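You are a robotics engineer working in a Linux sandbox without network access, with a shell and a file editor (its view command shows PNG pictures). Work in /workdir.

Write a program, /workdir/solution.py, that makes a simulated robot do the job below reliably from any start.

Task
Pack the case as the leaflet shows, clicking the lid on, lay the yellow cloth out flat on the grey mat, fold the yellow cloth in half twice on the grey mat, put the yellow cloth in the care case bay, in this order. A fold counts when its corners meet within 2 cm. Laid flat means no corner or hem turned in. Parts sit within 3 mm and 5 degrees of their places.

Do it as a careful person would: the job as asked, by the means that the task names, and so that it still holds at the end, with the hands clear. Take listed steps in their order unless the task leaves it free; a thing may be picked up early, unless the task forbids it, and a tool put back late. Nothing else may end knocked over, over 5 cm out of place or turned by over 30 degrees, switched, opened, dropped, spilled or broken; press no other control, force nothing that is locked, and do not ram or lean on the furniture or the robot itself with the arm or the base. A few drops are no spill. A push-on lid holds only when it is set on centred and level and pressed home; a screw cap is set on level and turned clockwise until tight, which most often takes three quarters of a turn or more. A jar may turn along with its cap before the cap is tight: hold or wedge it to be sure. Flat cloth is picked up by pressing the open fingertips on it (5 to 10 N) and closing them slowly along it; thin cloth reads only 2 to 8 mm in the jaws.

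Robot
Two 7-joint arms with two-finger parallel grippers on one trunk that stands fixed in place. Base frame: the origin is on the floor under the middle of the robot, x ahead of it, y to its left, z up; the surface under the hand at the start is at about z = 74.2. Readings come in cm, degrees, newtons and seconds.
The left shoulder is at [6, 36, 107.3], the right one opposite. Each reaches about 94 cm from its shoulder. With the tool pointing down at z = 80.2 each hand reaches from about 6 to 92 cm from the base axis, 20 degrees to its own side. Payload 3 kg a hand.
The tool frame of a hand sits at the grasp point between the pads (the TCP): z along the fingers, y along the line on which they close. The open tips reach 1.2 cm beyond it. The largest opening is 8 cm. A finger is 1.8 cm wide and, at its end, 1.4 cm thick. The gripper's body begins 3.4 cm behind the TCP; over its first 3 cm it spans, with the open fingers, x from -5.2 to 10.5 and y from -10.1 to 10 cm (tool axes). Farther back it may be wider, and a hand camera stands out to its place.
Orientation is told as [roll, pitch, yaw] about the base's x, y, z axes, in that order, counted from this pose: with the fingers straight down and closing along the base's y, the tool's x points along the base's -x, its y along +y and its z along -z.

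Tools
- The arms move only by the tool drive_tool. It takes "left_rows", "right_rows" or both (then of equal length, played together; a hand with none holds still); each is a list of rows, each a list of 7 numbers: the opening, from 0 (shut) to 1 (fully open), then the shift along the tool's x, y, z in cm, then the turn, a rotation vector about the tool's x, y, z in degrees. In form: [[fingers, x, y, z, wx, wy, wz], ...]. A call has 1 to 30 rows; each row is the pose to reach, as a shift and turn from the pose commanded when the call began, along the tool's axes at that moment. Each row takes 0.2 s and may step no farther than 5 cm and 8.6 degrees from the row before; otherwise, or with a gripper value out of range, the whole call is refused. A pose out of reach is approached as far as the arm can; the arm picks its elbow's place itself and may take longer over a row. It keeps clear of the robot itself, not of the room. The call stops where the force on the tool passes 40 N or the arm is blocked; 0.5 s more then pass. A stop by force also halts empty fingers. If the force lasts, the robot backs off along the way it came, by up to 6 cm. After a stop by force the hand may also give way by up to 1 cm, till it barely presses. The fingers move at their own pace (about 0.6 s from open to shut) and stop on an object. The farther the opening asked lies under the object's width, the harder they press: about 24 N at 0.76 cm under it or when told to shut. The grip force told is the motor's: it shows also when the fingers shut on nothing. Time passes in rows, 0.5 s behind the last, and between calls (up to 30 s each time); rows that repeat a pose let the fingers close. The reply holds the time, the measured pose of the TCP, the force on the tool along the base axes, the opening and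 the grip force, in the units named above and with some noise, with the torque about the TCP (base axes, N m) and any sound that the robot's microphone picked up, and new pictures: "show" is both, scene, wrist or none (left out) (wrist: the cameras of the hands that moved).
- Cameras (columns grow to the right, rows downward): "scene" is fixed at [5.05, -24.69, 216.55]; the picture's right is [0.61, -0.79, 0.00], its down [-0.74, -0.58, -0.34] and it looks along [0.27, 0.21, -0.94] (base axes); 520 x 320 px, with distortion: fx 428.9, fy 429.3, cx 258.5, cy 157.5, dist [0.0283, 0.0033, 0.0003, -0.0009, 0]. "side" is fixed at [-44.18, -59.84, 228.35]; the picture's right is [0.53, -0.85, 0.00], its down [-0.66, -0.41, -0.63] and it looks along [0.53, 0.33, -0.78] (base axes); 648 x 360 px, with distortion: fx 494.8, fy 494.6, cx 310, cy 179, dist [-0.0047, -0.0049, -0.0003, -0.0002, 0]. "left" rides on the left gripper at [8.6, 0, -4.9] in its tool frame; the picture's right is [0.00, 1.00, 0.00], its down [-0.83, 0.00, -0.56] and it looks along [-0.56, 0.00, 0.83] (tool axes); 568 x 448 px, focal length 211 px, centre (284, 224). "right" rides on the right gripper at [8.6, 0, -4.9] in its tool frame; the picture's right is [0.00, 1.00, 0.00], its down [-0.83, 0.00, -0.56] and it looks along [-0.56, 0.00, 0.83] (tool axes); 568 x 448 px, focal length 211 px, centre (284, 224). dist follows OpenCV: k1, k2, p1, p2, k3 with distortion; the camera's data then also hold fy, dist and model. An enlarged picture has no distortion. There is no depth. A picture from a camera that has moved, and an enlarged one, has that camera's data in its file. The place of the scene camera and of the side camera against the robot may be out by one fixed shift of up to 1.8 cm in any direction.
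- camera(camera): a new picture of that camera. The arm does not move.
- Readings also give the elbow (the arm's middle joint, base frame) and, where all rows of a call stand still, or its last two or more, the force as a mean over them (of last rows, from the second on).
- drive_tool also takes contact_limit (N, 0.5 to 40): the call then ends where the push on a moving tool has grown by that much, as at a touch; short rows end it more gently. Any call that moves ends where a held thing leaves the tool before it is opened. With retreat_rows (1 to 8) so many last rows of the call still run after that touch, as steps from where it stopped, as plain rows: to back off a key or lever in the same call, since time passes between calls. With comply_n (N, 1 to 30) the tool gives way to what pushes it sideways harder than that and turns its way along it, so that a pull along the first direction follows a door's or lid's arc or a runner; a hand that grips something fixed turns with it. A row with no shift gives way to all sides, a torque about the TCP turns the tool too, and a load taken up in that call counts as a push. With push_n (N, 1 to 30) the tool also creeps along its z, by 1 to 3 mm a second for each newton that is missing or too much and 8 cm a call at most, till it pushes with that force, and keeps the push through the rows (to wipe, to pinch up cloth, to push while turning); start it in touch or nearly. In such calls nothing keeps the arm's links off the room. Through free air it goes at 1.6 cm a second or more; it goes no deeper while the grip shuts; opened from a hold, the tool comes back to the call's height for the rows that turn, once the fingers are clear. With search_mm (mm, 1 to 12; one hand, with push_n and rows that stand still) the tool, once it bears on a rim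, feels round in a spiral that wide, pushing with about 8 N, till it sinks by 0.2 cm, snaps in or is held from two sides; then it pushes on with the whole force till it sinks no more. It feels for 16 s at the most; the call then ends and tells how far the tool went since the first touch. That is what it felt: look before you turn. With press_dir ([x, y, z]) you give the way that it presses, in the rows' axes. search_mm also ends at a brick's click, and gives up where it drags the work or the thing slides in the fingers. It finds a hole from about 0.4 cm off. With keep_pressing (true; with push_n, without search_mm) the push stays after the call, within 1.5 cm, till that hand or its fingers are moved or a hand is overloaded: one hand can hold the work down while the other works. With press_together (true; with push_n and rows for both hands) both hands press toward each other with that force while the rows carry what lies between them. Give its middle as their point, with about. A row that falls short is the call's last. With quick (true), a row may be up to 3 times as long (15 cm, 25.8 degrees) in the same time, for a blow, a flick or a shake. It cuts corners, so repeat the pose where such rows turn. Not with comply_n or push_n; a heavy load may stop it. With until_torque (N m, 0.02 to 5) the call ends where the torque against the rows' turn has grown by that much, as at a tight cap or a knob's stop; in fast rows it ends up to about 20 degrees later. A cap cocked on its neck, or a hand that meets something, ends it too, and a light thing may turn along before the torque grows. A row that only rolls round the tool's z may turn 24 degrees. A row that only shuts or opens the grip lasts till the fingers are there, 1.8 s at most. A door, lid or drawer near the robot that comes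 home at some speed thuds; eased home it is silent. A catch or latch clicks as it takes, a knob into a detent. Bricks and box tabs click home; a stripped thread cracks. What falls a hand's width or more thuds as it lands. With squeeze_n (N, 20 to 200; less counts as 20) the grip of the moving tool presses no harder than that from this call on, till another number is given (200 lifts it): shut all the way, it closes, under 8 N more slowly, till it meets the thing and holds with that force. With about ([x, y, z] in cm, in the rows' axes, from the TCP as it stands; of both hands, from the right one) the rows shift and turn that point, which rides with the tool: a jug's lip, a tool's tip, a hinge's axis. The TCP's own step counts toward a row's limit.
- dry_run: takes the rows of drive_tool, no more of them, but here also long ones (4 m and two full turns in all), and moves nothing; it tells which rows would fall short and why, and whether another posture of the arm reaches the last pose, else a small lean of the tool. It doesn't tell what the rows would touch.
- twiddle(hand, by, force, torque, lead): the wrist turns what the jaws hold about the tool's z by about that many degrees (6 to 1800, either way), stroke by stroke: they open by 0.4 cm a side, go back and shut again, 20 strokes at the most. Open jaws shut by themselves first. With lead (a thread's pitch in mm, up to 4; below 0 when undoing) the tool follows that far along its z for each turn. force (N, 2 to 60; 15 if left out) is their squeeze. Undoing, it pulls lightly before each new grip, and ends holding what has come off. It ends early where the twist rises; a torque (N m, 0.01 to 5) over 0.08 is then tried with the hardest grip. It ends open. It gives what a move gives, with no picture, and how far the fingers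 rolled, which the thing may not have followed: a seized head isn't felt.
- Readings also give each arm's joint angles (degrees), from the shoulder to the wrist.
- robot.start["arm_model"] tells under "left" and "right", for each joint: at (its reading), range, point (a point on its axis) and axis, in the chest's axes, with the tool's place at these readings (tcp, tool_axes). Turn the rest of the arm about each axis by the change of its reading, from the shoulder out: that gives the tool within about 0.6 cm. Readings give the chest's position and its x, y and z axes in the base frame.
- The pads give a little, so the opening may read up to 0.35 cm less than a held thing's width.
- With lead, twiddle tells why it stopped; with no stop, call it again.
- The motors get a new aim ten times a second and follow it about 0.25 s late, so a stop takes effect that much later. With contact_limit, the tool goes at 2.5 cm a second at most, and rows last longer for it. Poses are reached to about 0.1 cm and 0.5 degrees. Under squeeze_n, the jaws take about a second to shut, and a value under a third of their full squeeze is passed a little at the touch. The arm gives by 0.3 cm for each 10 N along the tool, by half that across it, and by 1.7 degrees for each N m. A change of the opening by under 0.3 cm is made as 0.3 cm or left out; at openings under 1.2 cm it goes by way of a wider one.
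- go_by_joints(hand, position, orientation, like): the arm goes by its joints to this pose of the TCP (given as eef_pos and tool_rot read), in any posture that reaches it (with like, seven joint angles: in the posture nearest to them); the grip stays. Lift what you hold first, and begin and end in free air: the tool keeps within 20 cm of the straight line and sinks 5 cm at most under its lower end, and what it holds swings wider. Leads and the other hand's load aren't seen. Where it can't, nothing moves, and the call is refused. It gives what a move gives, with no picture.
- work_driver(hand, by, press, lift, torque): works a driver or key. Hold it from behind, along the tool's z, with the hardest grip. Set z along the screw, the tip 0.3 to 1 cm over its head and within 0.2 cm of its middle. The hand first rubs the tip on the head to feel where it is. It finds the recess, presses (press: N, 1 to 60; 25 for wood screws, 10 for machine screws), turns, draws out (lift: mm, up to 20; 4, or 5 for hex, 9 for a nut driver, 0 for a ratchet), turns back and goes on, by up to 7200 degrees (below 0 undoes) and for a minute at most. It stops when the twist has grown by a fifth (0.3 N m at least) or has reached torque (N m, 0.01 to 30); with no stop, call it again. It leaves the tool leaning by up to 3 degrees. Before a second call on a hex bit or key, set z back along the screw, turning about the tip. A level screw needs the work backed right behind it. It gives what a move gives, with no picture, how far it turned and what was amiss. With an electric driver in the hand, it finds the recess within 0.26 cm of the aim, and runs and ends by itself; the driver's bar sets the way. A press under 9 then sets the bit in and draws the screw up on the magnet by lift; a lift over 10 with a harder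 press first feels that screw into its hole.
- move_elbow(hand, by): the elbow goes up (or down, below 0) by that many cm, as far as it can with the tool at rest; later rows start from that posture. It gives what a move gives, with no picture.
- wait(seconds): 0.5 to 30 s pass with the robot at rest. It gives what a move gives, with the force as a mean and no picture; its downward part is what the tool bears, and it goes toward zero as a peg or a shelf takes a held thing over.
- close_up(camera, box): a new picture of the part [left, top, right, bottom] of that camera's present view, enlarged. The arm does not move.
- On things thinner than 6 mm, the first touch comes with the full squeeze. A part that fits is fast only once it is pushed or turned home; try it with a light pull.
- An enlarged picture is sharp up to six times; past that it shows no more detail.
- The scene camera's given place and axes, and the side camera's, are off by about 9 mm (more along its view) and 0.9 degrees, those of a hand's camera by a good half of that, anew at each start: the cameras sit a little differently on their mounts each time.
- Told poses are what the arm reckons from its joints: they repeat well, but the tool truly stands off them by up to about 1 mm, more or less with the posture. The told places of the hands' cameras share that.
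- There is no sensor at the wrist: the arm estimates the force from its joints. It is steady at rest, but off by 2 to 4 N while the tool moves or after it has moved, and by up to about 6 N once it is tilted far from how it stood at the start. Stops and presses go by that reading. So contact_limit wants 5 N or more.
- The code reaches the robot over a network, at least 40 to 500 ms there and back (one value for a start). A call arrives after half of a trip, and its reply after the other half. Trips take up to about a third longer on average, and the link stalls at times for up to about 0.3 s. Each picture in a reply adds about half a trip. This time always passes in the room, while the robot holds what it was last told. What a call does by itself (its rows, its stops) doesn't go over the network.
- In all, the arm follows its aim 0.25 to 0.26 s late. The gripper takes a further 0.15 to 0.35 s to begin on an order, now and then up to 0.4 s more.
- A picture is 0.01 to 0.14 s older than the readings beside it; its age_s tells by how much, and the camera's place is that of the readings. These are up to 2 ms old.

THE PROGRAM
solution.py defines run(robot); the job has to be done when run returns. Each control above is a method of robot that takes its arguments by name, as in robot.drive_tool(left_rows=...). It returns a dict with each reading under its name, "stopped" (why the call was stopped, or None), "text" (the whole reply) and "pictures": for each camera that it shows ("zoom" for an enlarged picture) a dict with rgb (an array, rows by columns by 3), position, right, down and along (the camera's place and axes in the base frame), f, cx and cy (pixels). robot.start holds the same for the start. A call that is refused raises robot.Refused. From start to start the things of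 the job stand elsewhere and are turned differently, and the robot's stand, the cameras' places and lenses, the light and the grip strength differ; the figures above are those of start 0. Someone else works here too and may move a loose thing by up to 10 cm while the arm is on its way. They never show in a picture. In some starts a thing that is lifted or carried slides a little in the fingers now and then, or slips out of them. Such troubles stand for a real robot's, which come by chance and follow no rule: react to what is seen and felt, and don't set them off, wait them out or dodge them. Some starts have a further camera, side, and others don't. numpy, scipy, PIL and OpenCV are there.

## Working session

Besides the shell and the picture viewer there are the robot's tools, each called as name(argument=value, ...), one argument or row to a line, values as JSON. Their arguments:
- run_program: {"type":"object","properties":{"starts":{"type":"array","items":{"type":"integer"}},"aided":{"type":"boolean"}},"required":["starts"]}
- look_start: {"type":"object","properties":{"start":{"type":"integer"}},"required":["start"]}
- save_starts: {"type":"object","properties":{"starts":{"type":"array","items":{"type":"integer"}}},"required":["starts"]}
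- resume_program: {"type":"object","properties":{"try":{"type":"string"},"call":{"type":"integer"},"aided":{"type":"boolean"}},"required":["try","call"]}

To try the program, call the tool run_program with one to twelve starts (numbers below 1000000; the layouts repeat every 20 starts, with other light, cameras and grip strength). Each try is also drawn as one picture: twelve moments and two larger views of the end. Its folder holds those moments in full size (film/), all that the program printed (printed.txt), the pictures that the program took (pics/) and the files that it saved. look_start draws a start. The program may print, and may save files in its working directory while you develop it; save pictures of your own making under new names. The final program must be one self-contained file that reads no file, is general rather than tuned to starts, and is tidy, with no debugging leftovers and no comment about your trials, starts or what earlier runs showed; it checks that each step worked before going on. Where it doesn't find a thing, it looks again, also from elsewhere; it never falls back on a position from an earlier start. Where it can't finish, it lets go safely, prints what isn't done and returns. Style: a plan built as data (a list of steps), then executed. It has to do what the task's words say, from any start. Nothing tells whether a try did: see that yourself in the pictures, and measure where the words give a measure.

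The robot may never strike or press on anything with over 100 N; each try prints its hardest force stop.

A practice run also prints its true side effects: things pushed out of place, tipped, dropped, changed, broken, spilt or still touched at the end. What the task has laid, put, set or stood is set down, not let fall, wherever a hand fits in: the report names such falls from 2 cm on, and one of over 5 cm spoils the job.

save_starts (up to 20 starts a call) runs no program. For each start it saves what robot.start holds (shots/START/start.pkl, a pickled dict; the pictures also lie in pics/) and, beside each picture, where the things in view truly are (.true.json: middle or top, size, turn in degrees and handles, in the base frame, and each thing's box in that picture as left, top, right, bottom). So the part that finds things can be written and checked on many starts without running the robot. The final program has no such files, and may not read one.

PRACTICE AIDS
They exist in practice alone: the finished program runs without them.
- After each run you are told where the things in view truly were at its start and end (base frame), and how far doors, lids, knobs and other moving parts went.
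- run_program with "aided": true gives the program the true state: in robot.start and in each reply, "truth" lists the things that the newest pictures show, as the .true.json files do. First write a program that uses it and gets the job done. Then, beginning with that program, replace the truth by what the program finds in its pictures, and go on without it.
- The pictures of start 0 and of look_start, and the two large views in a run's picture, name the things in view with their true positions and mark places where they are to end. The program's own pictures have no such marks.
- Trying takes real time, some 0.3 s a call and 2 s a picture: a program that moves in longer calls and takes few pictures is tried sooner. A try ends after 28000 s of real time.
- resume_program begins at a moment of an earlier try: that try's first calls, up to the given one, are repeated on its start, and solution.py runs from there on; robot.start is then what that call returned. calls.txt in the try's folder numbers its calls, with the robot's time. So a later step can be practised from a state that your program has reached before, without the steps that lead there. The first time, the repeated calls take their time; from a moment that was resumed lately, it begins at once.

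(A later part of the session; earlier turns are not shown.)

run_program(
  starts=[0,6,7,11,12,13,14,15,16,17,18,19],
  aided=true,
)

```text
start 0: the program ran to its end; ended at 967 s after 442 calls; force stops 0; side effects: none; picture: runs/069_start0/film.png
truly, at the start (base frame, cm): polish bottle middle [37.8, 37.2, 78.4], turned -79.0 degrees; wax tin middle [44.9, 41.0, 75.8], turned 169.0 degrees; rouge stick middle [46.4, 23.5, 77.0], turned -100.0 degrees; wax brush middle [54.3, 19.7, 77.8], turned 28.0 degrees; red lid middle [35.2, 18.0, 74.6], turned -126.0 degrees; yellow cloth middle [58.6, 31.5, 75.8], its own corners [[55.6, 42.4, 74.1], [55.5, 33.3, 74.1], [69.1, 23.7, 74.1], [48.5, 27.6, 74.1]], 30% lying open; grey mat top [51.0, -3.5, 74.2], turned -90.0 degrees; care case bay top [44.1, -36.0, 74.6], turned -90.0 degrees; pine care case middle [48.0, -36.0, 75.7], turned -90.0 degrees; leaflet middle [79.4, -28.9, 87.3], turned -107.0 degrees
truly, at the end (base frame, cm): polish bottle middle [58.0, -27.4, 78.9], turned -79.0 degrees; wax tin middle [58.1, -33.9, 76.4], turned -41.0 degrees; rouge stick middle [58.0, -40.1, 77.6], turned -99.0 degrees; wax brush middle [58.0, -44.9, 78.4], turned 68.0 degrees; red lid middle [58.1, -33.9, 77.9], turned -126.0 degrees; yellow cloth middle [52.3, 18.7, 75.3], its own corners [[46.2, 28.2, 74.1], [49.4, 30.7, 74.4], [62.2, 8.7, 74.3], [58.6, 6.0, 75.5]], 35% lying open; grey mat top [51.0, -3.5, 74.2], turned -90.0 degrees; care case bay top [44.1, -36.0, 74.6], turned -90.0 degrees; leaflet middle [79.4, -28.9, 87.3], turned -107.0 degrees; pine care case middle [48.0, -36.0, 75.7], turned -90.0 degrees
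TROUBLE time cap

start 6: the program ran to its end; ended at 1043 s after 440 calls; force stops 0; side effects: none; picture: runs/069_start6/film.png
truly, at the start (base frame, cm): polish bottle middle [42.7, 40.0, 78.4], turned 128.0 degrees; wax tin middle [53.2, 22.8, 75.8], turned -165.0 degrees; rouge stick middle [52.3, 30.7, 77.0], turned 33.0 degrees; wax brush middle [45.3, 49.5, 77.8], turned 98.0 degrees; red lid middle [44.8, 32.0, 74.6], turned 33.0 degrees; yellow cloth middle [62.5, 35.7, 76.0], its own corners [[59.2, 47.8, 74.4], [59.8, 36.8, 74.3], [73.1, 30.6, 74.1], [53.3, 32.4, 74.1]], 29% lying open; grey mat top [56.0, 1.5, 74.2], turned -90.0 degrees; care case bay top [49.1, -31.0, 74.6], turned -90.0 degrees; pine care case middle [53.0, -31.0, 75.7], turned -90.0 degrees
truly, at the end (base frame, cm): polish bottle middle [63.0, -22.5, 78.9], turned 129.0 degrees; wax tin middle [63.1, -29.0, 76.4], turned 146.0 degrees; rouge stick middle [63.0, -35.1, 77.6], turned 34.0 degrees; wax brush middle [63.0, -40.0, 78.4], turned 102.0 degrees; red lid middle [63.1, -29.0, 77.9], turned 43.0 degrees; yellow cloth middle [50.3, -9.4, 74.9], its own corners [[70.2, -9.8, 74.3], [47.7, -12.6, 74.4], [30.9, -6.1, 74.1], [48.5, -13.4, 74.6]], 49% lying open; grey mat top [56.0, 1.5, 74.2], turned -90.0 degrees; care case bay top [49.1, -31.0, 74.6], turned -90.0 degrees; leaflet middle [84.6, -25.9, 87.3], turned -97.0 degrees; pine care case middle [53.0, -31.0, 75.7], turned -90.0 degrees
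TROUBLE time cap

start 7: the program ran to its end; ended at 908 s after 422 calls; force stops 0; side effects: none; picture: runs/069_start7/film.png
truly, at the start (base frame, cm): polish bottle middle [48.6, 26.4, 78.4], turned -12.0 degrees; wax tin middle [39.9, 26.3, 75.8], turned -112.0 degrees; rouge stick middle [38.8, 17.7, 77.0], turned 88.0 degrees; wax brush middle [34.3, 15.6, 77.8], turned 32.0 degrees; red lid middle [45.8, 41.5, 74.6], turned -20.0 degrees; yellow cloth middle [63.3, 24.8, 76.2], its own corners [[57.9, 35.3, 74.1], [60.0, 25.9, 74.9], [75.4, 21.8, 74.1], [55.6, 17.6, 74.1]], 28% lying open; grey mat top [51.0, -8.5, 74.2], turned -90.0 degrees; care case bay top [44.1, -41.0, 74.6], turned -90.0 degrees; leaflet middle [81.9, -17.5, 87.3], turned -88.0 degrees; pine care case middle [48.0, -41.0, 75.7], turned -90.0 degrees
truly, at the end (base frame, cm): polish bottle middle [58.0, -32.3, 78.9], turned -11.0 degrees; wax tin middle [58.1, -38.9, 76.4], turned -98.0 degrees; rouge stick middle [58.0, -45.0, 77.6], turned 78.0 degrees; wax brush middle [58.0, -50.0, 78.4], turned 35.0 degrees; red lid middle [58.1, -38.9, 77.9], turned -17.0 degrees; yellow cloth middle [48.4, -42.0, 76.8], its own corners [[46.3, -46.0, 75.1], [38.1, -34.7, 74.9], [39.0, -38.1, 74.7], [44.2, -46.0, 74.7]], 22% lying open; grey mat top [51.0, -8.5, 74.2], turned -90.0 degrees; care case bay top [44.1, -41.0, 74.6], turned -90.0 degrees; pine care case middle [48.0, -41.0, 75.7], turned -90.0 degrees

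start 11: the program ran to its end; ended at 966 s after 455 calls; force stops 0; side effects: none; picture: runs/069_start11/film.png
truly, at the start (base frame, cm): polish bottle middle [40.5, 31.8, 78.4], turned -170.0 degrees; wax tin middle [42.5, 18.3, 75.8], turned 30.0 degrees; rouge stick middle [33.3, 2.8, 77.0], turned -67.0 degrees; wax brush middle [33.2, 15.1, 77.8], turned 154.0 degrees; red lid middle [31.4, 9.0, 74.6], turned -81.0 degrees; yellow cloth middle [51.9, 19.4, 76.1], its own corners [[48.3, 30.5, 74.1], [48.0, 20.4, 75.5], [61.7, 16.5, 74.1], [43.1, 12.5, 74.1]], 27% lying open; grey mat top [46.0, -18.5, 74.2], turned -90.0 degrees; care case bay top [39.1, -51.0, 74.6], turned -90.0 degrees; leaflet middle [80.3, -42.3, 87.3], turned -94.0 degrees; pine care case middle [43.0, -51.0, 75.7], turned -90.0 degrees
truly, at the end (base frame, cm): polish bottle middle [53.0, -42.4, 78.9], turned -169.0 degrees; wax tin middle [53.1, -49.0, 76.4], turned -146.0 degrees; rouge stick middle [52.9, -55.1, 77.6], turned -66.0 degrees; wax brush middle [53.0, -60.0, 78.4], turned 153.0 degrees; red lid middle [53.1, -49.0, 78.0], turned -81.0 degrees; yellow cloth middle [37.9, -1.8, 74.9], its own corners [[50.8, -1.3, 74.3], [32.6, -11.1, 74.3], [48.6, -1.0, 74.4], [32.8, 13.0, 77.1]], 41% lying open; grey mat top [46.0, -18.5, 74.2], turned -90.0 degrees; care case bay top [39.1, -51.0, 74.6], turned -90.0 degrees
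TROUBLE time cap

start 12: the program ran to its end; ended at 841 s after 363 calls; force stops 1, the hardest at 40 N; side effects: none; picture: runs/069_start12/film.png
truly, at the start (base frame, cm): polish bottle middle [46.3, 13.5, 78.4], turned 70.0 degrees; wax tin middle [36.3, 15.0, 75.8], turned -177.0 degrees; rouge stick middle [50.1, 7.6, 77.0], turned 98.0 degrees; wax brush middle [54.9, 11.0, 77.8], turned 166.0 degrees; red lid middle [35.4, 4.6, 74.6], turned 115.0 degrees; yellow cloth middle [68.0, 17.3, 75.8], its own corners [[64.8, 30.5, 74.8], [64.4, 19.1, 75.4], [78.5, 9.2, 74.1], [60.7, 16.9, 74.1]], 30% lying open; grey mat top [56.0, -18.5, 74.2], turned -90.0 degrees; care case bay top [49.1, -51.0, 74.6], turned -90.0 degrees; pine care case middle [53.0, -51.0, 75.7], turned -90.0 degrees; leaflet middle [88.0, -52.9, 87.3], turned -85.0 degrees
truly, at the end (base frame, cm): polish bottle middle [62.9, -42.4, 78.9], turned 80.0 degrees; wax tin middle [63.0, -49.0, 76.4], turned -177.0 degrees; rouge stick middle [62.9, -55.1, 77.6], turned 98.0 degrees; wax brush middle [62.9, -60.0, 78.4], turned 166.0 degrees; red lid middle [63.0, -49.0, 77.9], turned 115.0 degrees; yellow cloth middle [49.0, -50.6, 75.6], its own corners [[40.1, -47.1, 74.8], [44.8, -46.3, 74.8], [45.5, -44.6, 74.7], [40.5, -48.5, 75.9]], 25% lying open; grey mat top [56.0, -18.5, 74.2], turned -90.0 degrees; care case bay top [49.0, -51.0, 74.6], turned -90.0 degrees; pine care case middle [53.0, -51.0, 75.7], turned -90.0 degrees; leaflet middle [88.0, -52.9, 87.3], turned -85.0 degrees

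start 13: the program ran to its end; ended at 919 s after 392 calls; force stops 0; side effects: none; picture: runs/069_start13/film.png
truly, at the start (base frame, cm): polish bottle middle [32.5, 25.7, 78.4], turned 39.0 degrees; wax tin middle [42.6, 24.5, 75.8], turned -93.0 degrees; rouge stick middle [42.9, 16.0, 77.0], turned -110.0 degrees; wax brush middle [37.6, 39.8, 77.8], turned 138.0 degrees; red lid middle [32.1, 14.4, 74.6], turned -24.0 degrees; yellow cloth middle [58.2, 23.9, 75.8], its own corners [[57.1, 35.4, 74.1], [58.5, 25.4, 74.1], [68.5, 18.0, 74.1], [52.2, 15.5, 74.2]], 31% lying open; grey mat top [51.0, -8.5, 74.2], turned -90.0 degrees; care case bay top [44.1, -41.0, 74.6], turned -90.0 degrees; leaflet middle [82.8, -30.1, 87.3], turned -88.0 degrees; pine care case middle [48.0, -41.0, 75.7], turned -90.0 degrees
truly, at the end (base frame, cm): polish bottle middle [58.0, -32.3, 78.9], turned 39.0 degrees; wax tin middle [58.1, -39.0, 76.4], turned 117.0 degrees; rouge stick middle [58.1, -45.1, 77.6], turned -110.0 degrees; wax brush middle [58.0, -50.0, 78.4], turned 139.0 degrees; red lid middle [58.1, -39.0, 77.9], turned 1.0 degrees; yellow cloth middle [53.6, -6.6, 74.4], its own corners [[68.5, -18.6, 74.3], [40.1, -21.2, 74.3], [37.9, 7.3, 74.7], [65.3, 6.1, 74.3]], 97% lying open; grey mat top [51.0, -8.5, 74.2], turned -90.0 degrees; care case bay top [44.1, -41.0, 74.6], turned -90.0 degrees; leaflet middle [82.8, -30.1, 87.3], turned -88.0 degrees; pine care case middle [48.1, -41.0, 75.7], turned -90.0 degrees
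TROUBLE time cap

start 14: the program ran to its end; ended at 978 s after 434 calls; force stops 0; side effects: none; picture: runs/069_start14/film.png
truly, at the start (base frame, cm): polish bottle middle [61.4, 19.0, 78.4], turned -78.0 degrees; wax tin middle [58.3, 42.4, 75.8], turned 151.0 degrees; rouge stick middle [41.6, 20.0, 77.0], turned 90.0 degrees; wax brush middle [42.4, 35.5, 77.8], turned -171.0 degrees; red lid middle [53.9, 25.4, 74.6], turned 148.0 degrees; yellow cloth middle [72.9, 28.5, 76.0], its own corners [[71.7, 40.2, 74.3], [69.9, 31.4, 74.7], [82.1, 23.0, 74.1], [63.7, 22.4, 74.1]], 28% lying open; grey mat top [61.0, -3.5, 74.2], turned -90.0 degrees; care case bay top [54.1, -36.0, 74.6], turned -90.0 degrees; pine care case middle [58.0, -36.0, 75.7], turned -90.0 degrees
truly, at the end (base frame, cm): polish bottle middle [68.1, -27.6, 78.9], turned -87.0 degrees; wax tin middle [68.1, -34.3, 76.4], turned 145.0 degrees; rouge stick middle [68.0, -40.4, 77.6], turned 90.0 degrees; wax brush middle [67.9, -45.3, 78.4], turned -164.0 degrees; red lid middle [68.1, -34.3, 77.9], turned -160.0 degrees; yellow cloth middle [61.3, -1.2, 74.3], its own corners [[75.5, -16.6, 74.5], [76.3, 12.7, 74.4], [47.2, 13.6, 74.5], [47.2, -15.7, 74.3]], 99% lying open; grey mat top [61.0, -3.5, 74.2], turned -90.0 degrees; care case bay top [54.2, -36.1, 74.6], turned -91.0 degrees; pine care case middle [58.1, -36.1, 75.7], turned -91.0 degrees; leaflet middle [94.7, -33.9, 87.3], turned -93.0 degrees
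TROUBLE time cap

start 15: the program ran to its end; ended at 725 s after 354 calls; force stops 0; side effects: none; picture: runs/069_start15/film.png
truly, at the start (base frame, cm): polish bottle middle [44.4, 42.4, 78.4], turned 105.0 degrees; wax tin middle [43.0, 29.1, 75.8], turned 178.0 degrees; rouge stick middle [41.1, 18.2, 77.0], turned 36.0 degrees; wax brush middle [50.3, 13.7, 77.8], turned 9.0 degrees; red lid middle [61.5, 39.4, 74.6], turned 178.0 degrees; yellow cloth middle [67.2, 23.5, 75.8], its own corners [[61.8, 32.6, 74.1], [62.6, 23.9, 74.3], [77.3, 18.8, 74.1], [76.2, 19.6, 74.5]], 22% lying open; grey mat top [56.0, -8.5, 74.2], turned -90.0 degrees; care case bay top [49.1, -41.0, 74.6], turned -90.0 degrees; leaflet middle [85.1, -33.6, 87.3], turned -101.0 degrees; pine care case middle [53.0, -41.0, 75.7], turned -90.0 degrees
truly, at the end (base frame, cm): polish bottle middle [62.9, -32.4, 78.9], turned 104.0 degrees; wax tin middle [63.1, -39.0, 76.4], turned 138.0 degrees; rouge stick middle [62.9, -45.1, 77.6], turned 36.0 degrees; wax brush middle [62.9, -50.0, 78.4], turned 10.0 degrees; red lid middle [63.1, -39.0, 77.9], turned 178.0 degrees; yellow cloth middle [55.4, -41.8, 76.5], its own corners [[42.4, -35.0, 74.7], [54.5, -51.7, 74.7], [52.0, -30.0, 74.7], [52.7, -47.9, 74.7]], 30% lying open; grey mat top [56.0, -8.5, 74.2], turned -90.0 degrees; care case bay top [49.1, -41.0, 74.6], turned -90.0 degrees; pine care case middle [53.0, -41.0, 75.7], turned -90.0 degrees; leaflet middle [85.1, -33.6, 87.3], turned -101.0 degrees

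start 16: the program ran to its end; ended at 973 s after 433 calls; force stops 0; side effects: none; picture: runs/069_start16/film.png
truly, at the start (base frame, cm): polish bottle middle [60.9, 44.8, 78.4], turned -168.0 degrees; wax tin middle [45.1, 44.0, 75.8], turned -49.0 degrees; rouge stick middle [43.5, 20.4, 77.0], turned 33.0 degrees; wax brush middle [61.2, 24.8, 77.8], turned 40.0 degrees; red lid middle [53.7, 29.8, 74.6], turned 140.0 degrees; yellow cloth middle [66.9, 32.5, 75.7], its own corners [[64.1, 42.8, 74.1], [64.6, 33.4, 74.3], [76.2, 25.8, 74.1], [63.0, 25.7, 74.1]], 23% lying open; grey mat top [61.0, -3.5, 74.2], turned -90.0 degrees; care case bay top [54.1, -36.0, 74.6], turned -90.0 degrees; pine care case middle [58.0, -36.0, 75.7], turned -90.0 degrees
truly, at the end (base frame, cm): polish bottle middle [68.0, -27.4, 78.9], turned -167.0 degrees; wax tin middle [68.1, -34.0, 76.4], turned -49.0 degrees; rouge stick middle [68.0, -40.1, 77.6], turned 34.0 degrees; wax brush middle [68.0, -45.0, 78.4], turned 31.0 degrees; red lid middle [68.1, -34.0, 77.9], turned -180.0 degrees; yellow cloth middle [65.1, -4.6, 74.7], its own corners [[75.6, 12.4, 75.2], [59.8, -8.6, 74.3], [49.2, -15.8, 74.6], [75.0, -14.2, 74.3]], 64% lying open; grey mat top [61.0, -3.5, 74.2], turned -90.0 degrees; care case bay top [54.1, -36.0, 74.6], turned -90.0 degrees; pine care case middle [58.0, -36.0, 75.7], turned -90.0 degrees; leaflet middle [95.5, -32.0, 87.3], turned -93.0 degrees
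TROUBLE time cap

start 17: the program ran to its end; ended at 814 s after 389 calls; force stops 0; side effects: none; picture: runs/069_start17/film.png
truly, at the start (base frame, cm): polish bottle middle [51.5, 10.8, 78.4], turned -168.0 degrees; wax tin middle [41.4, 16.5, 75.8], turned 177.0 degrees; rouge stick middle [42.0, 5.9, 77.0], turned -105.0 degrees; wax brush middle [46.0, 28.5, 77.8], turned 4.0 degrees; red lid middle [51.6, 1.7, 74.8], turned 53.0 degrees; yellow cloth middle [67.3, 19.4, 75.7], its own corners [[66.4, 30.3, 74.1], [64.6, 21.2, 74.1], [78.0, 12.3, 74.1], [56.1, 14.7, 74.1]], 33% lying open; grey mat top [61.0, -18.5, 74.2], turned -90.0 degrees; care case bay top [54.1, -51.0, 74.6], turned -90.0 degrees; pine care case middle [58.0, -51.0, 75.7], turned -90.0 degrees; leaflet middle [90.6, -32.6, 87.3], turned -92.0 degrees
truly, at the end (base frame, cm): polish bottle middle [68.0, -42.5, 78.9], turned -167.0 degrees; wax tin middle [68.0, -49.0, 76.4], turned -161.0 degrees; rouge stick middle [68.0, -55.1, 77.6], turned -104.0 degrees; wax brush middle [68.0, -60.1, 78.4], turned 5.0 degrees; red lid middle [68.0, -49.0, 77.9], turned -56.0 degrees; yellow cloth middle [61.0, -18.7, 74.3], its own corners [[75.6, -33.7, 74.6], [75.7, -4.4, 74.3], [46.2, -3.8, 74.3], [48.0, -31.7, 74.3]], 100% lying open; grey mat top [61.0, -18.5, 74.2], turned -90.0 degrees; care case bay top [54.1, -51.0, 74.6], turned -90.0 degrees; pine care case middle [58.0, -51.0, 75.7], turned -90.0 degrees; leaflet middle [91.3, -32.6, 87.3], turned -91.0 degrees
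TROUBLE time cap

start 18: the program ran to its end; ended at 927 s after 400 calls; force stops 0; side effects: none; picture: runs/069_start18/film.png
truly, at the start (base frame, cm): polish bottle middle [55.7, 20.2, 78.4], turned 29.0 degrees; wax tin middle [51.8, 30.8, 75.8], turned 109.0 degrees; rouge stick middle [69.6, 19.0, 77.0], turned 81.0 degrees; wax brush middle [61.9, 39.5, 77.8], turned -44.0 degrees; red lid middle [47.8, 21.3, 74.6], turned -117.0 degrees; yellow cloth middle [72.7, 28.9, 76.0], its own corners [[70.0, 39.7, 74.1], [68.3, 30.1, 74.1], [84.3, 23.8, 74.1], [66.4, 21.4, 74.1]], 28% lying open; grey mat top [66.0, -3.5, 74.2], turned -90.0 degrees; care case bay top [59.1, -36.0, 74.6], turned -90.0 degrees; pine care case middle [63.0, -36.0, 75.7], turned -90.0 degrees
truly, at the end (base frame, cm): polish bottle middle [73.0, -27.4, 78.9], turned 30.0 degrees; wax tin middle [73.1, -34.0, 76.4], turned 159.0 degrees; rouge stick middle [73.0, -40.0, 77.6], turned 155.0 degrees; wax brush middle [73.0, -45.0, 78.4], turned -43.0 degrees; red lid middle [73.1, -34.0, 77.9], turned -125.0 degrees; yellow cloth middle [58.6, -36.2, 75.9], its own corners [[52.3, -29.5, 76.0], [52.4, -29.9, 76.1], [52.5, -30.9, 74.7], [52.3, -30.4, 74.8]], 21% lying open; grey mat top [66.0, -3.5, 74.2], turned -90.0 degrees; care case bay top [59.1, -36.0, 74.6], turned -90.0 degrees; pine care case middle [63.0, -36.0, 75.7], turned -90.0 degrees; leaflet middle [100.5, -25.2, 87.3], turned -91.0 degrees

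start 19: the program ran to its end; ended at 804 s after 378 calls; force stops 0; side effects: none; picture: runs/069_start19/film.png
truly, at the start (base frame, cm): polish bottle middle [46.7, 18.2, 78.4], turned 173.0 degrees; wax tin middle [38.9, 19.9, 75.8], turned 81.0 degrees; rouge stick middle [52.1, 15.1, 77.0], turned 54.0 degrees; wax brush middle [59.6, 14.4, 77.8], turned -5.0 degrees; red lid middle [45.8, 41.3, 74.6], turned -98.0 degrees; yellow cloth middle [62.0, 30.1, 76.3], its own corners [[58.6, 40.9, 74.1], [57.5, 32.2, 75.6], [70.5, 25.3, 74.1], [60.8, 24.8, 77.7]], 19% lying open; grey mat top [56.0, -8.5, 74.2], turned -90.0 degrees; care case bay top [49.1, -41.0, 74.6], turned -90.0 degrees; pine care case middle [53.0, -41.0, 75.7], turned -90.0 degrees; leaflet middle [86.6, -29.5, 87.3], turned -100.0 degrees
truly, at the end (base frame, cm): polish bottle middle [63.0, -32.3, 78.9], turned 174.0 degrees; wax tin middle [63.1, -38.9, 76.4], turned 91.0 degrees; rouge stick middle [63.0, -45.0, 77.6], turned 56.0 degrees; wax brush middle [63.0, -49.9, 78.4], turned -5.0 degrees; red lid middle [63.1, -38.9, 77.9], turned -99.0 degrees; yellow cloth middle [51.3, -41.2, 76.5], its own corners [[50.6, -43.3, 74.7], [44.1, -35.8, 74.6], [42.3, -35.3, 74.9], [42.6, -35.6, 75.6]], 20% lying open; grey mat top [56.0, -8.5, 74.2], turned -90.0 degrees; care case bay top [49.1, -41.0, 74.6], turned -90.0 degrees; pine care case middle [53.0, -41.0, 75.7], turned -90.0 degrees; leaflet middle [86.6, -29.5, 87.3], turned -100.0 degrees
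```

```bash
cd /workdir; cat > dev/sp.sh <<'E'
#!/bin/bash
# compact view of the spreading
for d in /workdir/runs/$1_start${2:-*}; do echo "== $(basename $d)"; sed -n '/PACKED/,/FLAT/p' $d/log.txt | grep -E 'length|apart|failed|hem|pinch \[|STOP|take|LOST|FLAT size|curl' | sed -E "s/array//g; s/  */ /g; s/np.float64//g; s/[][(),'{}]//g; s/left/L/g; s/right/R/g; s/pinch [LR] /=/; s/take ([LR]) (-?[0-9]+)\.[0-9]+ true/\1\2 c/; s/CLOTH LOST ([LR]).* ([0-9]+)\.[0-9]+$/lost\2/; s/lost7[56]//; s/STOP.*: the ([a-z]+).*/STOP\1/; s/FLAT.*/FLAT/; s/length/len/; s/step failed/FAIL/" | awk '{$1="";$2=""; printf "%s|",$0}' | sed 's/  */ /g; s/| |/|/g; s/| =/=/g; s/c /c/g'; echo; done
E
chmod +x dev/sp.sh; dev/sp.sh 069
```

```text
== 069_start0
 hem 3.23 8.06 0.3 0 0| L-90 c2 0.3=0.0| L-180 c2 0.2=0.2| len 32.39| R90 c0 5.6=0.09| apart 26.54| R90 c0 10.4| STOPheld=0.36| hem 1.35 3.53 0.56 0 0| L0 c0 0.1=0.23| len 25.11| L-90 c2 0.4=0.18| len 31.4| R90 c0 4.1=0.22| apart 21.89| R90 c1 0.1=0.18| hem 4.1 3.35 0.75 0 0| L-90 c0 0.4=0.0| CLOTH LOST L 38.89 -11.19 76.1| L180 c0 0.8=0.22| len 32.41| R90 c2 5.5| STOPheld=0.47| apart 20.5| FAIL| hem 3.55 4.84 0.37 0 0| L90 c2 11.1=0.32| L-90 c1 3.9=0.25| len 23.1|
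== 069_start11
 hem 4.09 7.76 0.26 0 0| L90 c3 0.2=0.23| len 29.12| R90 c1 5.7=0.21| apart 23.64| R90 c0 0.2=0.23| STOPheld| lost105| FAIL| hem 6.01 2.37 0.41 0 0| L-90 c3 3.1=0.21| len 24.01| L-90 c1 3.6=0.29| len 30.82| R90 c3 5.8=0.21| apart 21.18| R90 c0 0.2=0.0| R-180 c0 0.6=0.23| STOPheld| hem 9.36 9.91 0.29 0 0| L-90 c2 5.6=0.38| len 20.33| L-90 c1 0.3=0.27| len 26.36| L-90 c3 2.5=0.21| len 29.54| R90 c1 5.4| STOParm| STOParm| STOParm| STOParm| STOParm=0.0| lost85| R-180 c1 5.4| STOParm=0.17| apart 19.76| FAIL|
== 069_start12
 hem 4.93 3.08 0.3 0 0| L-90 c2 0.5=0.18| len 28.14| L-90 c0 2.2=0.21| len 28.66| L-90 c2 0.4=0.18| len 32.53| R90 c0 5.4=0.0| R-180 c0 5.5=0.44| apart 24.26| R90 c1 0.2=0.21| hem 2.13 2.44 0.96 0 0| hem 2.13 2.28 0.99 1 0| hem 0.92 1.31 1.0 2 0| curl 0.18 0.74 0.28 0.95| FLAT|
== 069_start13
 hem 3.66 2.96 0.29 0 0| L90 c3 3.1=0.2| len 26.67| L-90 c1 2.7=0.28| len 30.28| R90 c3 6.6| STOPheld=0.23| apart 23.83| R90 c2 0.2=0.0| R-180 c2 1.5=0.2| hem 3.98 1.83 0.77 0 0| L-90 c3 0.4=0.2| len 31.02| R90 c1 5.3=0.2| apart 24.54| R90 c0 0.2=0.0| CLOTH LOST R 54.65 1.36 76.2| R-180 c0 0.2=0.17| hem 1.37 3.75 0.95 0 0| hem 1.21 2.42 0.98 1 0| hem 0.89 2.01 0.99 2 0| hem 0.9 1.54 0.99 3 0| hem 0.75 1.34 1.0 4 0| hem 1.16 1.08 1.0 5 0| L-90 c3 0.3=0.2| R90 c0 1.5=0.17|
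== 069_start14
 hem 4.1 2.79 0.27 0 0| L-90 c2 0.3=0.0| L-180 c2 1.0=0.18| len 32.58| R90 c0 5.4=0.22| apart 21.84| R90 c1 0.5=0.22| hem 3.1 6.16 0.47 0 0| L-180 c1 0.2=0.18| len 31.68| R90 c1 3.7=0.22| apart 21.85| R90 c2 0.3=0.0| R-180 c2 0.7=0.22| hem 4.62 3.49 0.64 0 0| L-90 c1 0.1=0.18| len 34.5| R90 c3 5.6=0.22| apart 25.74| R90 c0 0.2=0.0| R-180 c0 0.1=0.18| hem 1.27 4.03 0.89 0 0| hem 0.58 3.16 0.92 1 0|
== 069_start15
 hem 4.87 4.13 0.21 0 0| L-90 c2 0.2=0.19| STOParm| STOParm| STOParm| len 32.96| R90 c1 5.7=0.23| apart 23.63| R90 c2 0.2=0.02| CLOTH LOST R 58.61 2.21 76.| R-180 c2 1.2=0.21| STOParm| STOParm| STOParm| STOParm| STOParm| STOParm| hem 3.79 2.29 0.84 0 0| hem 0.55 2.24 0.98 1 0| hem 0.25 1.01 1.0 2 0| curl 0.1 0.38 0.76 0.34| FLAT|
== 069_start16
 hem 2.49 3.55 0.23 0 0| L-90 c2 0.3=0.0| L-180 c2 2.3=0.21| len 24.18| L-90 c1 6.1| STOPheld=0.22| len 29.41| R90 c2 5.6| STOPheld=0.13| apart 23.46| R90 c3 0.3=0.19| hem 3.33 4.01 0.78 0 0| L-90 c2 0.4=0.0| L-180 c2 0.5=0.18| len 31.14| R90 c0 5.5=0.19| apart 21.48| R90 c3 0.4=0.18| hem 5.71 2.09 0.66 0 0| L-90 c0 0.3=0.0| CLOTH LOST L 49.74 -12.83 75.9| L-180 c0 0.2=0.19| len 30.69| R90 c2 5.3| STOParm| STOParm| STOParm=0.0| lost91| R-180 c2 5.3=0.22| apart 21.34| R90 c3 0.4=0.21|
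== 069_start17
 hem 3.61 7.55 0.31 0 0| L-90 c2 0.2=0.0| L-180 c2 0.5=0.19| len 31.47| R90 c0 5.6=0.26| apart 20.61| FAIL| hem 2.19 8.13 0.44 0 0| L-90 c1 0.3=0.19| len 32.67| R90 c3 5.8=0.22| apart 26.43| R90 c0 0.2=0.0| R-180 c0 0.1=0.22| hem 2.9 2.31 0.9 0 0| hem 2.72 3.21 0.93 1 0| hem 3.47 1.59 0.98 2 0| hem 3.19 0.91 0.99 3 0| hem 5.39 0.82 0.98 4 0| hem 5.12 0.71 0.99 5 0| L-90 c1 0.4=0.22| R90 c0 1.8=0.0| R-180 c0 1.9=0.22| hem 2.22 2.54 0.93 0 1| hem 2.42 2.69 0.96 1 1| hem 2.55 0.85 1.0 2 1| hem 2.39 0.88 0.99 3 1|
== 069_start18
 hem 3.12 3.04 0.3 0 0| L-90 c2 0.2=0.17| len 33.24| R90 c0 5.8=0.23| apart 23.86| R90 c3 0.4=0.21| hem 0.91 5.18 0.93 0 0| hem 0.35 2.54 0.99 1 0| hem 0.28 2.67 0.9 2 0| curl 0.12 0.8 0.42 0.34| FLAT|
== 069_start19
 hem 2.12 4.69 0.18 0 0| L-90 c0 6.1=0.31| len 24.75| L-90 c2 0.3=0.0| L0 c2 0.2=0.18| len 16.11| L-90 c0 0.9=0.11| len 33.76| R90 c2 5.2=0.0| R-180 c2 5.2=0.22| apart 26.52| R90 c1 0.1=0.2| hem 0.71 2.67 0.86 0 0| hem 0.52 1.07 0.99 1 0| curl 0.3 0.73 0.33 0.48| FLAT|
== 069_start6
 hem 4.13 8.3 0.29 0 0| L-90 c2 0.5=0.18| len 33.41| R90 c0 5.6=0.44| apart 24.76| R90 c1 0.4=0.23| hem 2.95 4.93 0.46 0 0| L-90 c2 0.4=0.18| len 33.1| R90 c0 5.2=0.0| R-180 c0 4.9=0.18| apart 22.66| R90 c1 5.0=0.21| hem 7.05 3.52 0.59 0 0| L-90 c0 0.3=0.0| L-180 c0 0.1=0.21| len 30.99| R90 c2 5.4=0.31| apart 20.63| FAIL| hem 3.46 1.74 0.48 0 0| L-90 c2 0.3=0.08| len 42.94| R90 c2 5.6=0.23| apart 43.12| R90 c0 0.1=0.21|
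== 069_start7
 hem 4.23 7.94 0.27 0 0| L-90 c2 0.2=0.0| L-180 c2 0.2=0.21| len 31.76| R90 c0 6.0=0.06| R-180 c0 5.8=0.21| apart 23.05| R90 c1 0.3=0.19| hem 6.71 4.98 0.66 0 0| L-90 c0 0.4=0.0| L-180 c0 0.7=0.22| len 33.16| R90 c2 5.4=0.0| R-180 c2 6.0=0.22| apart 22.84| R90 c3 0.2=0.21| hem 2.42 3.32 0.84 0 0| hem 0.74 2.72 0.87 1 0| hem 0.61 1.59 0.99 2 0| curl 0.44 0.8 0.15 0.52| FLAT|
```

```bash
cd /workdir && for s in 7 12 15 18 19; do echo == $s; sed -n '/FLAT size/,$p' runs/069_start$s/log.txt | grep -E 'FLAT \[|STRIP|PACKET|SQUARED \[|STOWED \[|pinch \[|bared|aloft|laid|STOP|LOST' | sed -E "s/array//g; s/  */ /g; s/np.float64//g; s/ bend.*//; s/(bared [^ ]+ [^ ]+).*/\1/; s/, /,/g" | awk '{$1="";$2=""; print}' | cut -c1-150; grep variant runs/069_start$s/log.txt; done
```

```text
== 7
  FLAT [[65.6,7.7,0.4],[35.9,6.9,0.2],[36.0,-22.5,0.1],[65.6,-21.8,0.4]] 1.0 0.6 {}
  pinch [('left',0.21),('right',0.21)]
  laid [[66.1,1.9,0.9],[36.5,2.1,0.3],[36.2,2.0,0.1],[65.8,1.5,0.1]] 0.49 2.7 {12:0.4,03:0.9}
  STRIP size [30.04 14.82] area 437.65 sides [29.43 14.48 29.67 14.26] flaw [0.24 0.24 0.58 0.38]
  STRIP [[66.1,2.0,1.0],[36.5,2.1,0.3],[36.2,2.0,0.1],[65.7,1.5,0.1]] 0.53 1.0 {12:0.4,03:1.1}
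  bared 0.00 0.00
  bared 1.95 1.52
  pinch [('left',0.43),('right',0.19)]
  laid [[47.1,0.1,0.1],[43.0,0.8,0.1],[42.8,0.4,0.1],[46.0,-0.7,0.1]] 0.24 3.5 {01:4.2,02:4.3,12:0.4,03:1.4,13:3.4,23:3.4}
  PACKET size [15.48 14.8 ] area 213.09 sides [13.09 13.94 13.98 14.39] flaw [0.09 3.38 1. 0.6 ]
  PACKET [[47.4,0.3,0.1],[42.7,0.7,0.1],[42.6,0.4,0.1],[46.1,-0.6,0.1]] 0.24 3.8 {01:4.7,02:4.8,12:0.3,03:1.6,13:3.6,23:3.6}
  SQUARED [[48.1,-0.3,0.1],[43.8,-0.5,0.1],[43.7,-0.8,0.1],[46.7,-1.1,0.1]] 0.25 3.7 {01:4.3,02:4.4,12:0.3,03:1.6,13:3.0,23:3.0}
  pinch [('right',0.21)]
  aloft [[45.5,-48.6,4.5],[48.8,-45.4,24.9],[49.8,-44.6,25.1],[44.2,-45.7,0.5]] 0.17 26.8 {12:1.3,03:5.1}
  laid [[46.3,-45.8,0.6],[38.0,-34.6,0.6],[38.8,-37.4,0.4],[44.2,-46.0,0.5]] 0.2 8.6 {12:2.9,03:2.1}
  STOWED [[46.3,-46.0,0.9],[38.1,-34.7,0.7],[39.0,-38.1,0.5],[44.2,-46.0,0.5]] 0.22 8.2 {12:3.5,03:2.1}
   0.0    0 variant 1
== 12
  FLAT [[41.3,-32.4,0.1],[70.7,-31.9,0.1],[70.7,-2.4,0.1],[41.7,-3.6,1.5]] 1.0 1.5 {}
  pinch [('left',0.21),('right',0.21)]
  laid [[41.5,-8.4,0.6],[70.7,-8.6,0.1],[71.1,-8.1,0.3],[41.9,-8.8,1.5]] 0.49 2.8 {12:0.7,03:1.1}
  STRIP size [29.86 14.9 ] area 439.26 sides [29.13 14.49 29.42 14.26] flaw [0.23 0.23 0.26 0.64]
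  STRIP [[41.5,-8.4,0.6],[70.7,-8.5,0.1],[71.1,-8.1,0.3],[41.9,-8.8,1.5]] 0.52 1.5 {12:0.6,03:1.1}
  bared 0.00 0.00
  bared 1.95 1.49
  pinch [('left',0.39),('right',0.21)]
  laid [[48.3,-8.2,1.0],[48.8,-10.0,0.1],[51.4,-9.1,0.0],[48.2,-9.8,1.5]] 0.24 3.6 {01:2.1,02:3.4,12:2.8,03:1.7,13:1.5,23:3.6}
  PACKET size [15.34 15.06] area 217.55 sides [14.56 14.39 13.64 14.24] flaw [0.52 0.68 0.9 1.32]
  PACKET [[48.4,-8.3,0.9],[48.9,-10.1,0.1],[51.4,-9.1,0.1],[48.3,-9.9,1.6]] 0.26 2.5 {01:2.0,02:3.2,12:2.7,03:1.7,13:1.6,23:3.5}
  SQUARED [[49.2,-8.9,0.4],[49.8,-10.8,0.1],[51.9,-9.4,0.1],[48.8,-10.9,2.3]] 0.25 2.5 {01:2.0,02:2.8,12:2.5,03:2.8,13:2.4,23:4.1}
  pinch [('right',0.34)]
  aloft [[54.0,-56.0,25.6],[55.0,-57.0,25.1],[54.9,-56.8,25.3],[54.3,-56.4,26.6]] 0.14 28.5 {01:1.5,02:1.2,12:0.3,03:1.1,13:1.8,23:1.5}
  laid [[43.3,-45.3,1.3],[44.3,-46.2,0.9],[44.3,-46.0,1.0],[43.6,-45.6,2.3]] 0.2 5.5 {01:1.4,02:1.3,12:0.2,03:1.1,13:1.7,23:1.5}
  STOWED [[40.1,-47.1,0.6],[44.8,-46.3,0.6],[45.5,-44.6,0.5],[40.5,-48.5,1.7]] 0.25 3.1 {01:4.8,02:6.0,12:1.8,03:1.8,13:5.0}
   0.0    0 variant 1
== 15
  FLAT [[42.1,8.3,0.1],[41.1,-21.3,0.3],[70.9,-22.1,0.1],[71.5,7.2,0.1]] 1.0 0.8 {}
  pinch [('left',0.23),('right',0.21)]
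  laid [[41.3,1.9,0.1],[41.3,1.7,0.1],[71.2,1.5,0.1],[70.9,1.6,0.1]] 0.5 2.8 {01:0.2,23:0.3}
  STOP left hand out of reach,approached as far as the arm can row 1 (row 1: the arm would meet the other arm; short by 2.7 cm and 0.0 degrees)
  STOP left hand out of reach,approached as far as the arm can row 1 (row 1: the arm would meet the other arm; short by 2.7 cm and 0.0 degrees)
  STOP left hand out of reach,approached as far as the arm can row 1 (row 1: the arm would meet the other arm; short by 2.7 cm and 0.0 degrees)
  STRIP size [29.82 15. ] area 440.91 sides [29.49 14.13 29.52 14.28] flaw [0.23 0.14 0.43 0.25]
  STRIP [[41.3,1.8,0.2],[41.3,1.7,0.1],[71.2,1.5,0.1],[70.8,1.6,0.1]] 0.52 0.6 {01:0.1,23:0.4}
  bared 0.00 0.00
  bared 1.95 1.61
  pinch [('left',0.32),('right',0.19)]
  laid [[47.8,0.7,0.2],[47.7,1.1,0.1],[50.4,-0.4,0.1],[51.0,-1.4,0.0]] 0.25 3.7 {01:0.4,02:2.8,12:3.1,03:3.8,13:4.1,23:1.2}
  PACKET size [16.36 16.33] area 235.82 sides [15.96 13.51 15.18 14.02] flaw [0.54 0.46 2.22 0.29]
  PACKET [[47.5,1.0,0.1],[47.7,1.2,0.1],[50.5,-0.5,0.1],[51.1,-1.5,0.1]] 0.27 3.0 {01:0.3,02:3.4,12:3.3,03:4.4,13:4.3,23:1.2}
  SQUARED [[48.2,0.1,0.1],[48.3,0.5,0.1],[50.6,-0.8,0.1],[51.1,-1.5,0.1]] 0.27 3.1 {01:0.4,02:2.6,12:2.6,03:3.3,13:3.4,23:0.9}
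  pinch [('right',0.25)]
  aloft [[53.5,-45.6,25.1],[53.8,-49.8,1.1],[52.4,-30.4,0.5],[53.6,-48.4,2.6]] 0.19 26.8 {13:2.1}
  laid [[42.9,-34.8,0.8],[54.5,-51.7,0.5],[52.0,-30.0,0.5],[52.7,-47.9,0.5]] 0.29 6.8 {13:4.2}
  STOWED [[42.4,-35.0,0.5],[54.5,-51.7,0.5],[52.0,-30.0,0.5],[52.7,-47.9,0.5]] 0.3 6.8 {13:4.2}
   0.0    0 variant 0
== 18
  FLAT [[48.1,-17.2,0.2],[48.4,12.5,0.1],[77.9,12.1,0.1],[77.5,-16.7,0.5]] 1.0 0.6 {}
  pinch [('left',0.21),('right',0.19)]
  laid [[51.1,6.6,0.1],[51.5,6.7,0.1],[80.9,6.5,0.2],[80.5,6.7,0.1]] 0.49 2.7 {01:0.4,23:0.5}
  STRIP size [30.19 14.67] area 425.45 sides [29.52 12.87 29.16 14.17] flaw [0.29 0.73 0.84 0.23]
  STRIP [[51.1,6.6,0.1],[51.5,6.7,0.1],[80.9,6.3,0.2],[80.6,6.5,0.1]] 0.51 2.2 {01:0.4,23:0.4}
  bared 0.00 0.00
  bared 1.95 1.31
  pinch [('left',0.23),('right',0.17)]
  laid [[57.8,6.8,0.3],[57.7,5.7,0.3],[59.4,5.8,0.1],[58.6,6.1,0.2]] 0.23 3.4 {01:1.1,02:1.9,12:1.7,03:1.1,13:1.0,23:0.9}
  PACKET size [15.52 14.86] area 223.94 sides [14.68 13.83 14.6 14.39] flaw [0.25 0.57 0.85 0.38]
  PACKET [[58.0,6.9,0.3],[57.9,5.8,0.3],[59.7,5.9,0.1],[58.8,6.2,0.2]] 0.26 2.7 {01:1.1,02:2.0,12:1.8,03:1.1,13:1.0,23:1.0}
  SQUARED [[58.4,6.2,0.3],[58.2,5.5,0.3],[59.6,5.9,0.1],[58.8,6.0,0.2]] 0.26 2.4 {01:0.7,02:1.3,12:1.5,03:0.5,13:0.8,23:0.8}
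  pinch [('right',0.42)]
  aloft [[63.5,-40.3,26.5],[64.0,-41.1,25.9],[64.2,-41.0,25.6],[63.5,-40.7,25.1]] 0.15 28.1 {01:1.1,02:1.3,12:0.4,03:1.5,13:1.0,23:0.9}
  laid [[52.5,-29.8,2.3],[53.0,-30.6,1.8],[53.2,-30.6,1.5],[52.5,-30.2,1.0]] 0.19 4.8 {01:1.1,02:1.3,12:0.4,03:1.4,13:1.0,23:0.9}
  STOWED [[52.3,-29.5,1.8],[52.4,-29.9,1.9],[52.5,-30.9,0.5],[52.3,-30.4,0.6]] 0.21 4.5 {01:0.4,02:1.9,12:1.7,03:1.5,13:1.4,23:0.5}
   0.0    0 variant 0
== 19
  FLAT [[70.7,7.4,0.1],[70.2,-22.0,0.1],[40.6,-21.8,0.1],[41.3,7.3,0.1]] 1.0 0.7 {}
  pinch [('left',0.21),('right',0.21)]
  laid [[70.6,1.5,1.1],[70.5,1.5,0.9],[41.0,1.7,0.1],[41.4,1.5,0.2]] 0.5 2.8 {01:0.2,23:0.5}
  STRIP size [29.99 14.9 ] area 435.16 sides [29.69 14.08 29.43 14.41] flaw [0.27 0.28 0.22 0.33]
  STRIP [[70.6,1.5,1.0],[70.5,1.5,0.9],[41.0,1.7,0.2],[41.4,1.5,0.2]] 0.52 1.6 {01:0.1,23:0.4}
  bared 0.00 0.00
  bared 1.95 1.55
  pinch [('left',0.35),('right',0.48)]
  laid [[49.5,0.3,0.1],[48.5,0.6,0.1],[47.7,1.8,0.4],[48.0,0.1,0.3]] 0.23 3.9 {01:1.0,02:2.4,12:1.5,03:1.5,13:0.7,23:1.7}
  PACKET size [15.21 15.45] area 218.56 sides [14.37 13.41 14.47 14.23] flaw [0.86 0.29 2.26 0.24]
  PACKET [[49.5,0.3,0.1],[48.4,0.7,0.1],[47.6,2.0,0.3],[47.8,0.3,0.2]] 0.27 2.8 {01:1.2,02:2.6,12:1.5,03:1.7,13:0.7,23:1.7}
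  SQUARED [[49.9,0.1,0.1],[48.8,0.3,0.1],[48.1,0.8,0.4],[48.0,0.0,0.3]] 0.26 2.9 {01:1.1,02:2.0,12:0.9,03:1.9,13:0.9,23:0.8}
  pinch [('right',0.35)]
  aloft [[52.1,-42.9,4.2],[54.7,-46.1,24.8],[54.1,-45.6,26.1],[54.7,-46.3,26.8]] 0.14 28.4 {12:1.5,13:2.0,23:1.2}
  laid [[50.6,-43.3,0.5],[43.5,-35.3,0.9],[42.9,-34.9,2.1],[43.5,-35.6,2.9]] 0.18 5.8 {12:1.4,13:2.0,23:1.2}
  STOWED [[50.6,-43.3,0.5],[44.1,-35.8,0.4],[42.3,-35.3,0.7],[42.6,-35.6,1.4]] 0.2 5.7 {12:1.9,13:1.8,23:0.8}
   0.0    0 variant 0
```

```bash
cd /workdir && for s in 7 12 15 18 19; do echo == $s; sed -n '/STRIP size/,/PACKET size/p' runs/069_start$s/log.txt | grep -E 'bared 1|press|pinched|hung|laid' | tail -5 | sed -E "s/array//g; s/  */ /g; s/, /,/g; s/\{.*//" | awk '{$1="";$2=""; print}' | cut -c1-170; done; python3 - <<'E'
import cv2,numpy as np
rows=[]
for s in (7,12,15,18,19):
    M=cv2.imread(f'runs/069_start{s}/shots.png'); T=[M[i*320:i*320+320,j*320:j*320+320] for i in range(M.shape[0]//320) for j in range(4)]; T=[t for t in T if t.max()>0]
    rows.append(np.vstack(T[-3:]))
cv2.imwrite('v/s.png',np.hstack(rows))
E
```

```text
== 7
  bared 1.95 1.52 [[65.5,1.8,0.9],[37.1,1.5,0.3],[36.2,2.0,0.3],[65.7,1.5,0.3]] 0.52 1.7
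  press ('l',([ 51.29,0.77,-88.89,-13. ]),([ 0.01,-0.01,0.26]),np.float64(3.7)) ('r',([ 51.02,-11.35,88.84,-13. ]),([0.01,0. ,0.18]),np.float64(2.1))
  pinched [[64.0,1.8,0.9],[39.1,1.1,0.2],[38.8,2.1,0.1],[63.8,1.8,0.2]] 0.44 3.2
  hung [[41.9,-0.3,4.2],[37.7,-1.1,4.1],[37.7,-0.8,3.6],[40.8,-0.6,3.6]] 0.14 19.1
  laid [[47.1,0.1,0.1],[43.0,0.8,0.1],[42.8,0.4,0.1],[46.0,-0.7,0.1]] 0.24 3.5
== 12
  bared 1.95 1.49 [[41.5,-8.4,0.6],[70.7,-8.6,0.4],[70.4,-8.3,0.6],[42.5,-9.4,1.4]] 0.54 1.5
  press ('l',([ 56.28,-9.48,-90.13,-13. ]),([ 0.06,-0.04,0.11]),np.float64(3.7)) ('r',([ 55.96,-21.63,90.04,-13. ]),([-0.01,0.01,0.26]),np.float64(2.2))
  pinched [[43.6,-7.9,0.4],[68.8,-8.4,0.5],[68.8,-8.5,0.6],[44.3,-9.6,1.5]] 0.44 3.3
  hung [[43.4,-7.8,4.2],[47.3,-9.4,4.4],[47.3,-9.4,4.6],[42.0,-10.2,5.1]] 0.1 19.0
  laid [[48.3,-8.2,1.0],[48.8,-10.0,0.1],[51.4,-9.1,0.0],[48.2,-9.8,1.5]] 0.24 3.6
== 15
  bared 1.95 1.61 [[42.0,1.3,0.2],[41.3,1.7,0.1],[71.2,1.5,0.1],[70.3,0.5,0.2]] 0.52 1.4
  press ('l',([ 56.15,0.34,-88.88,-13. ]),([ 0.01,-0.06,0.1 ]),np.float64(5.0)) ('r',([ 56.05,-11.77,90. ,-13. ]),([0.02,0.04,0.13]),np.float64(4.2))
  pinched [[43.5,1.4,0.2],[43.5,2.1,0.1],[68.9,1.8,0.1],[68.6,0.1,0.2]] 0.42 3.2
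  hung [[41.9,-0.5,4.5],[43.3,0.3,3.8],[45.6,-0.6,4.2],[46.8,-1.9,4.8]] 0.13 19.4
  laid [[47.8,0.7,0.2],[47.7,1.1,0.1],[50.4,-0.4,0.1],[51.0,-1.4,0.0]] 0.25 3.7
== 18
  bared 1.95 1.31 [[51.1,6.7,0.1],[52.0,5.8,0.2],[80.5,5.8,0.4],[80.7,6.4,0.1]] 0.52 1.4
  press ('l',([ 66. ,5.63,-88.65,-13. ]),([ 0.11,-0.04,0.15]),np.float64(3.9)) ('r',([ 66.19,-6.61,91.22,-13. ]),([0.09,0.03,0.12]),np.float64(3.8))
  pinched [[53.3,6.9,0.1],[53.5,5.4,0.2],[78.6,6.2,0.3],[78.7,7.0,0.1]] 0.45 2.8
  hung [[53.6,7.3,4.1],[52.0,6.0,4.9],[55.7,5.6,4.5],[55.4,6.5,4.2]] 0.09 18.7
  laid [[57.8,6.8,0.3],[57.7,5.7,0.3],[59.4,5.8,0.1],[58.6,6.1,0.2]] 0.23 3.4
== 19
  bared 1.95 1.55 [[70.1,0.8,1.4],[69.9,0.9,1.4],[41.0,1.7,0.2],[42.0,1.1,0.2]] 0.52 1.6
  press ('l',([ 55.99,0.58,-89.88,-13. ]),([ 0.02,-0.1 ,0.11]),np.float64(4.7)) ('r',([ 55.97,-11.37,90.36,-13. ]),([0.07,0.09,0.15]),np.float64(3.6))
  pinched [[68.5,1.2,0.9],[68.3,1.7,1.2],[43.2,2.1,0.2],[43.9,0.7,0.2]] 0.45 3.5
  hung [[45.8,0.9,4.8],[46.1,0.9,4.3],[43.3,1.0,3.9],[43.2,-1.0,4.7]] 0.11 19.1
  laid [[49.5,0.3,0.1],[48.5,0.6,0.1],[47.7,1.8,0.4],[48.0,0.1,0.3]] 0.23 3.9
```

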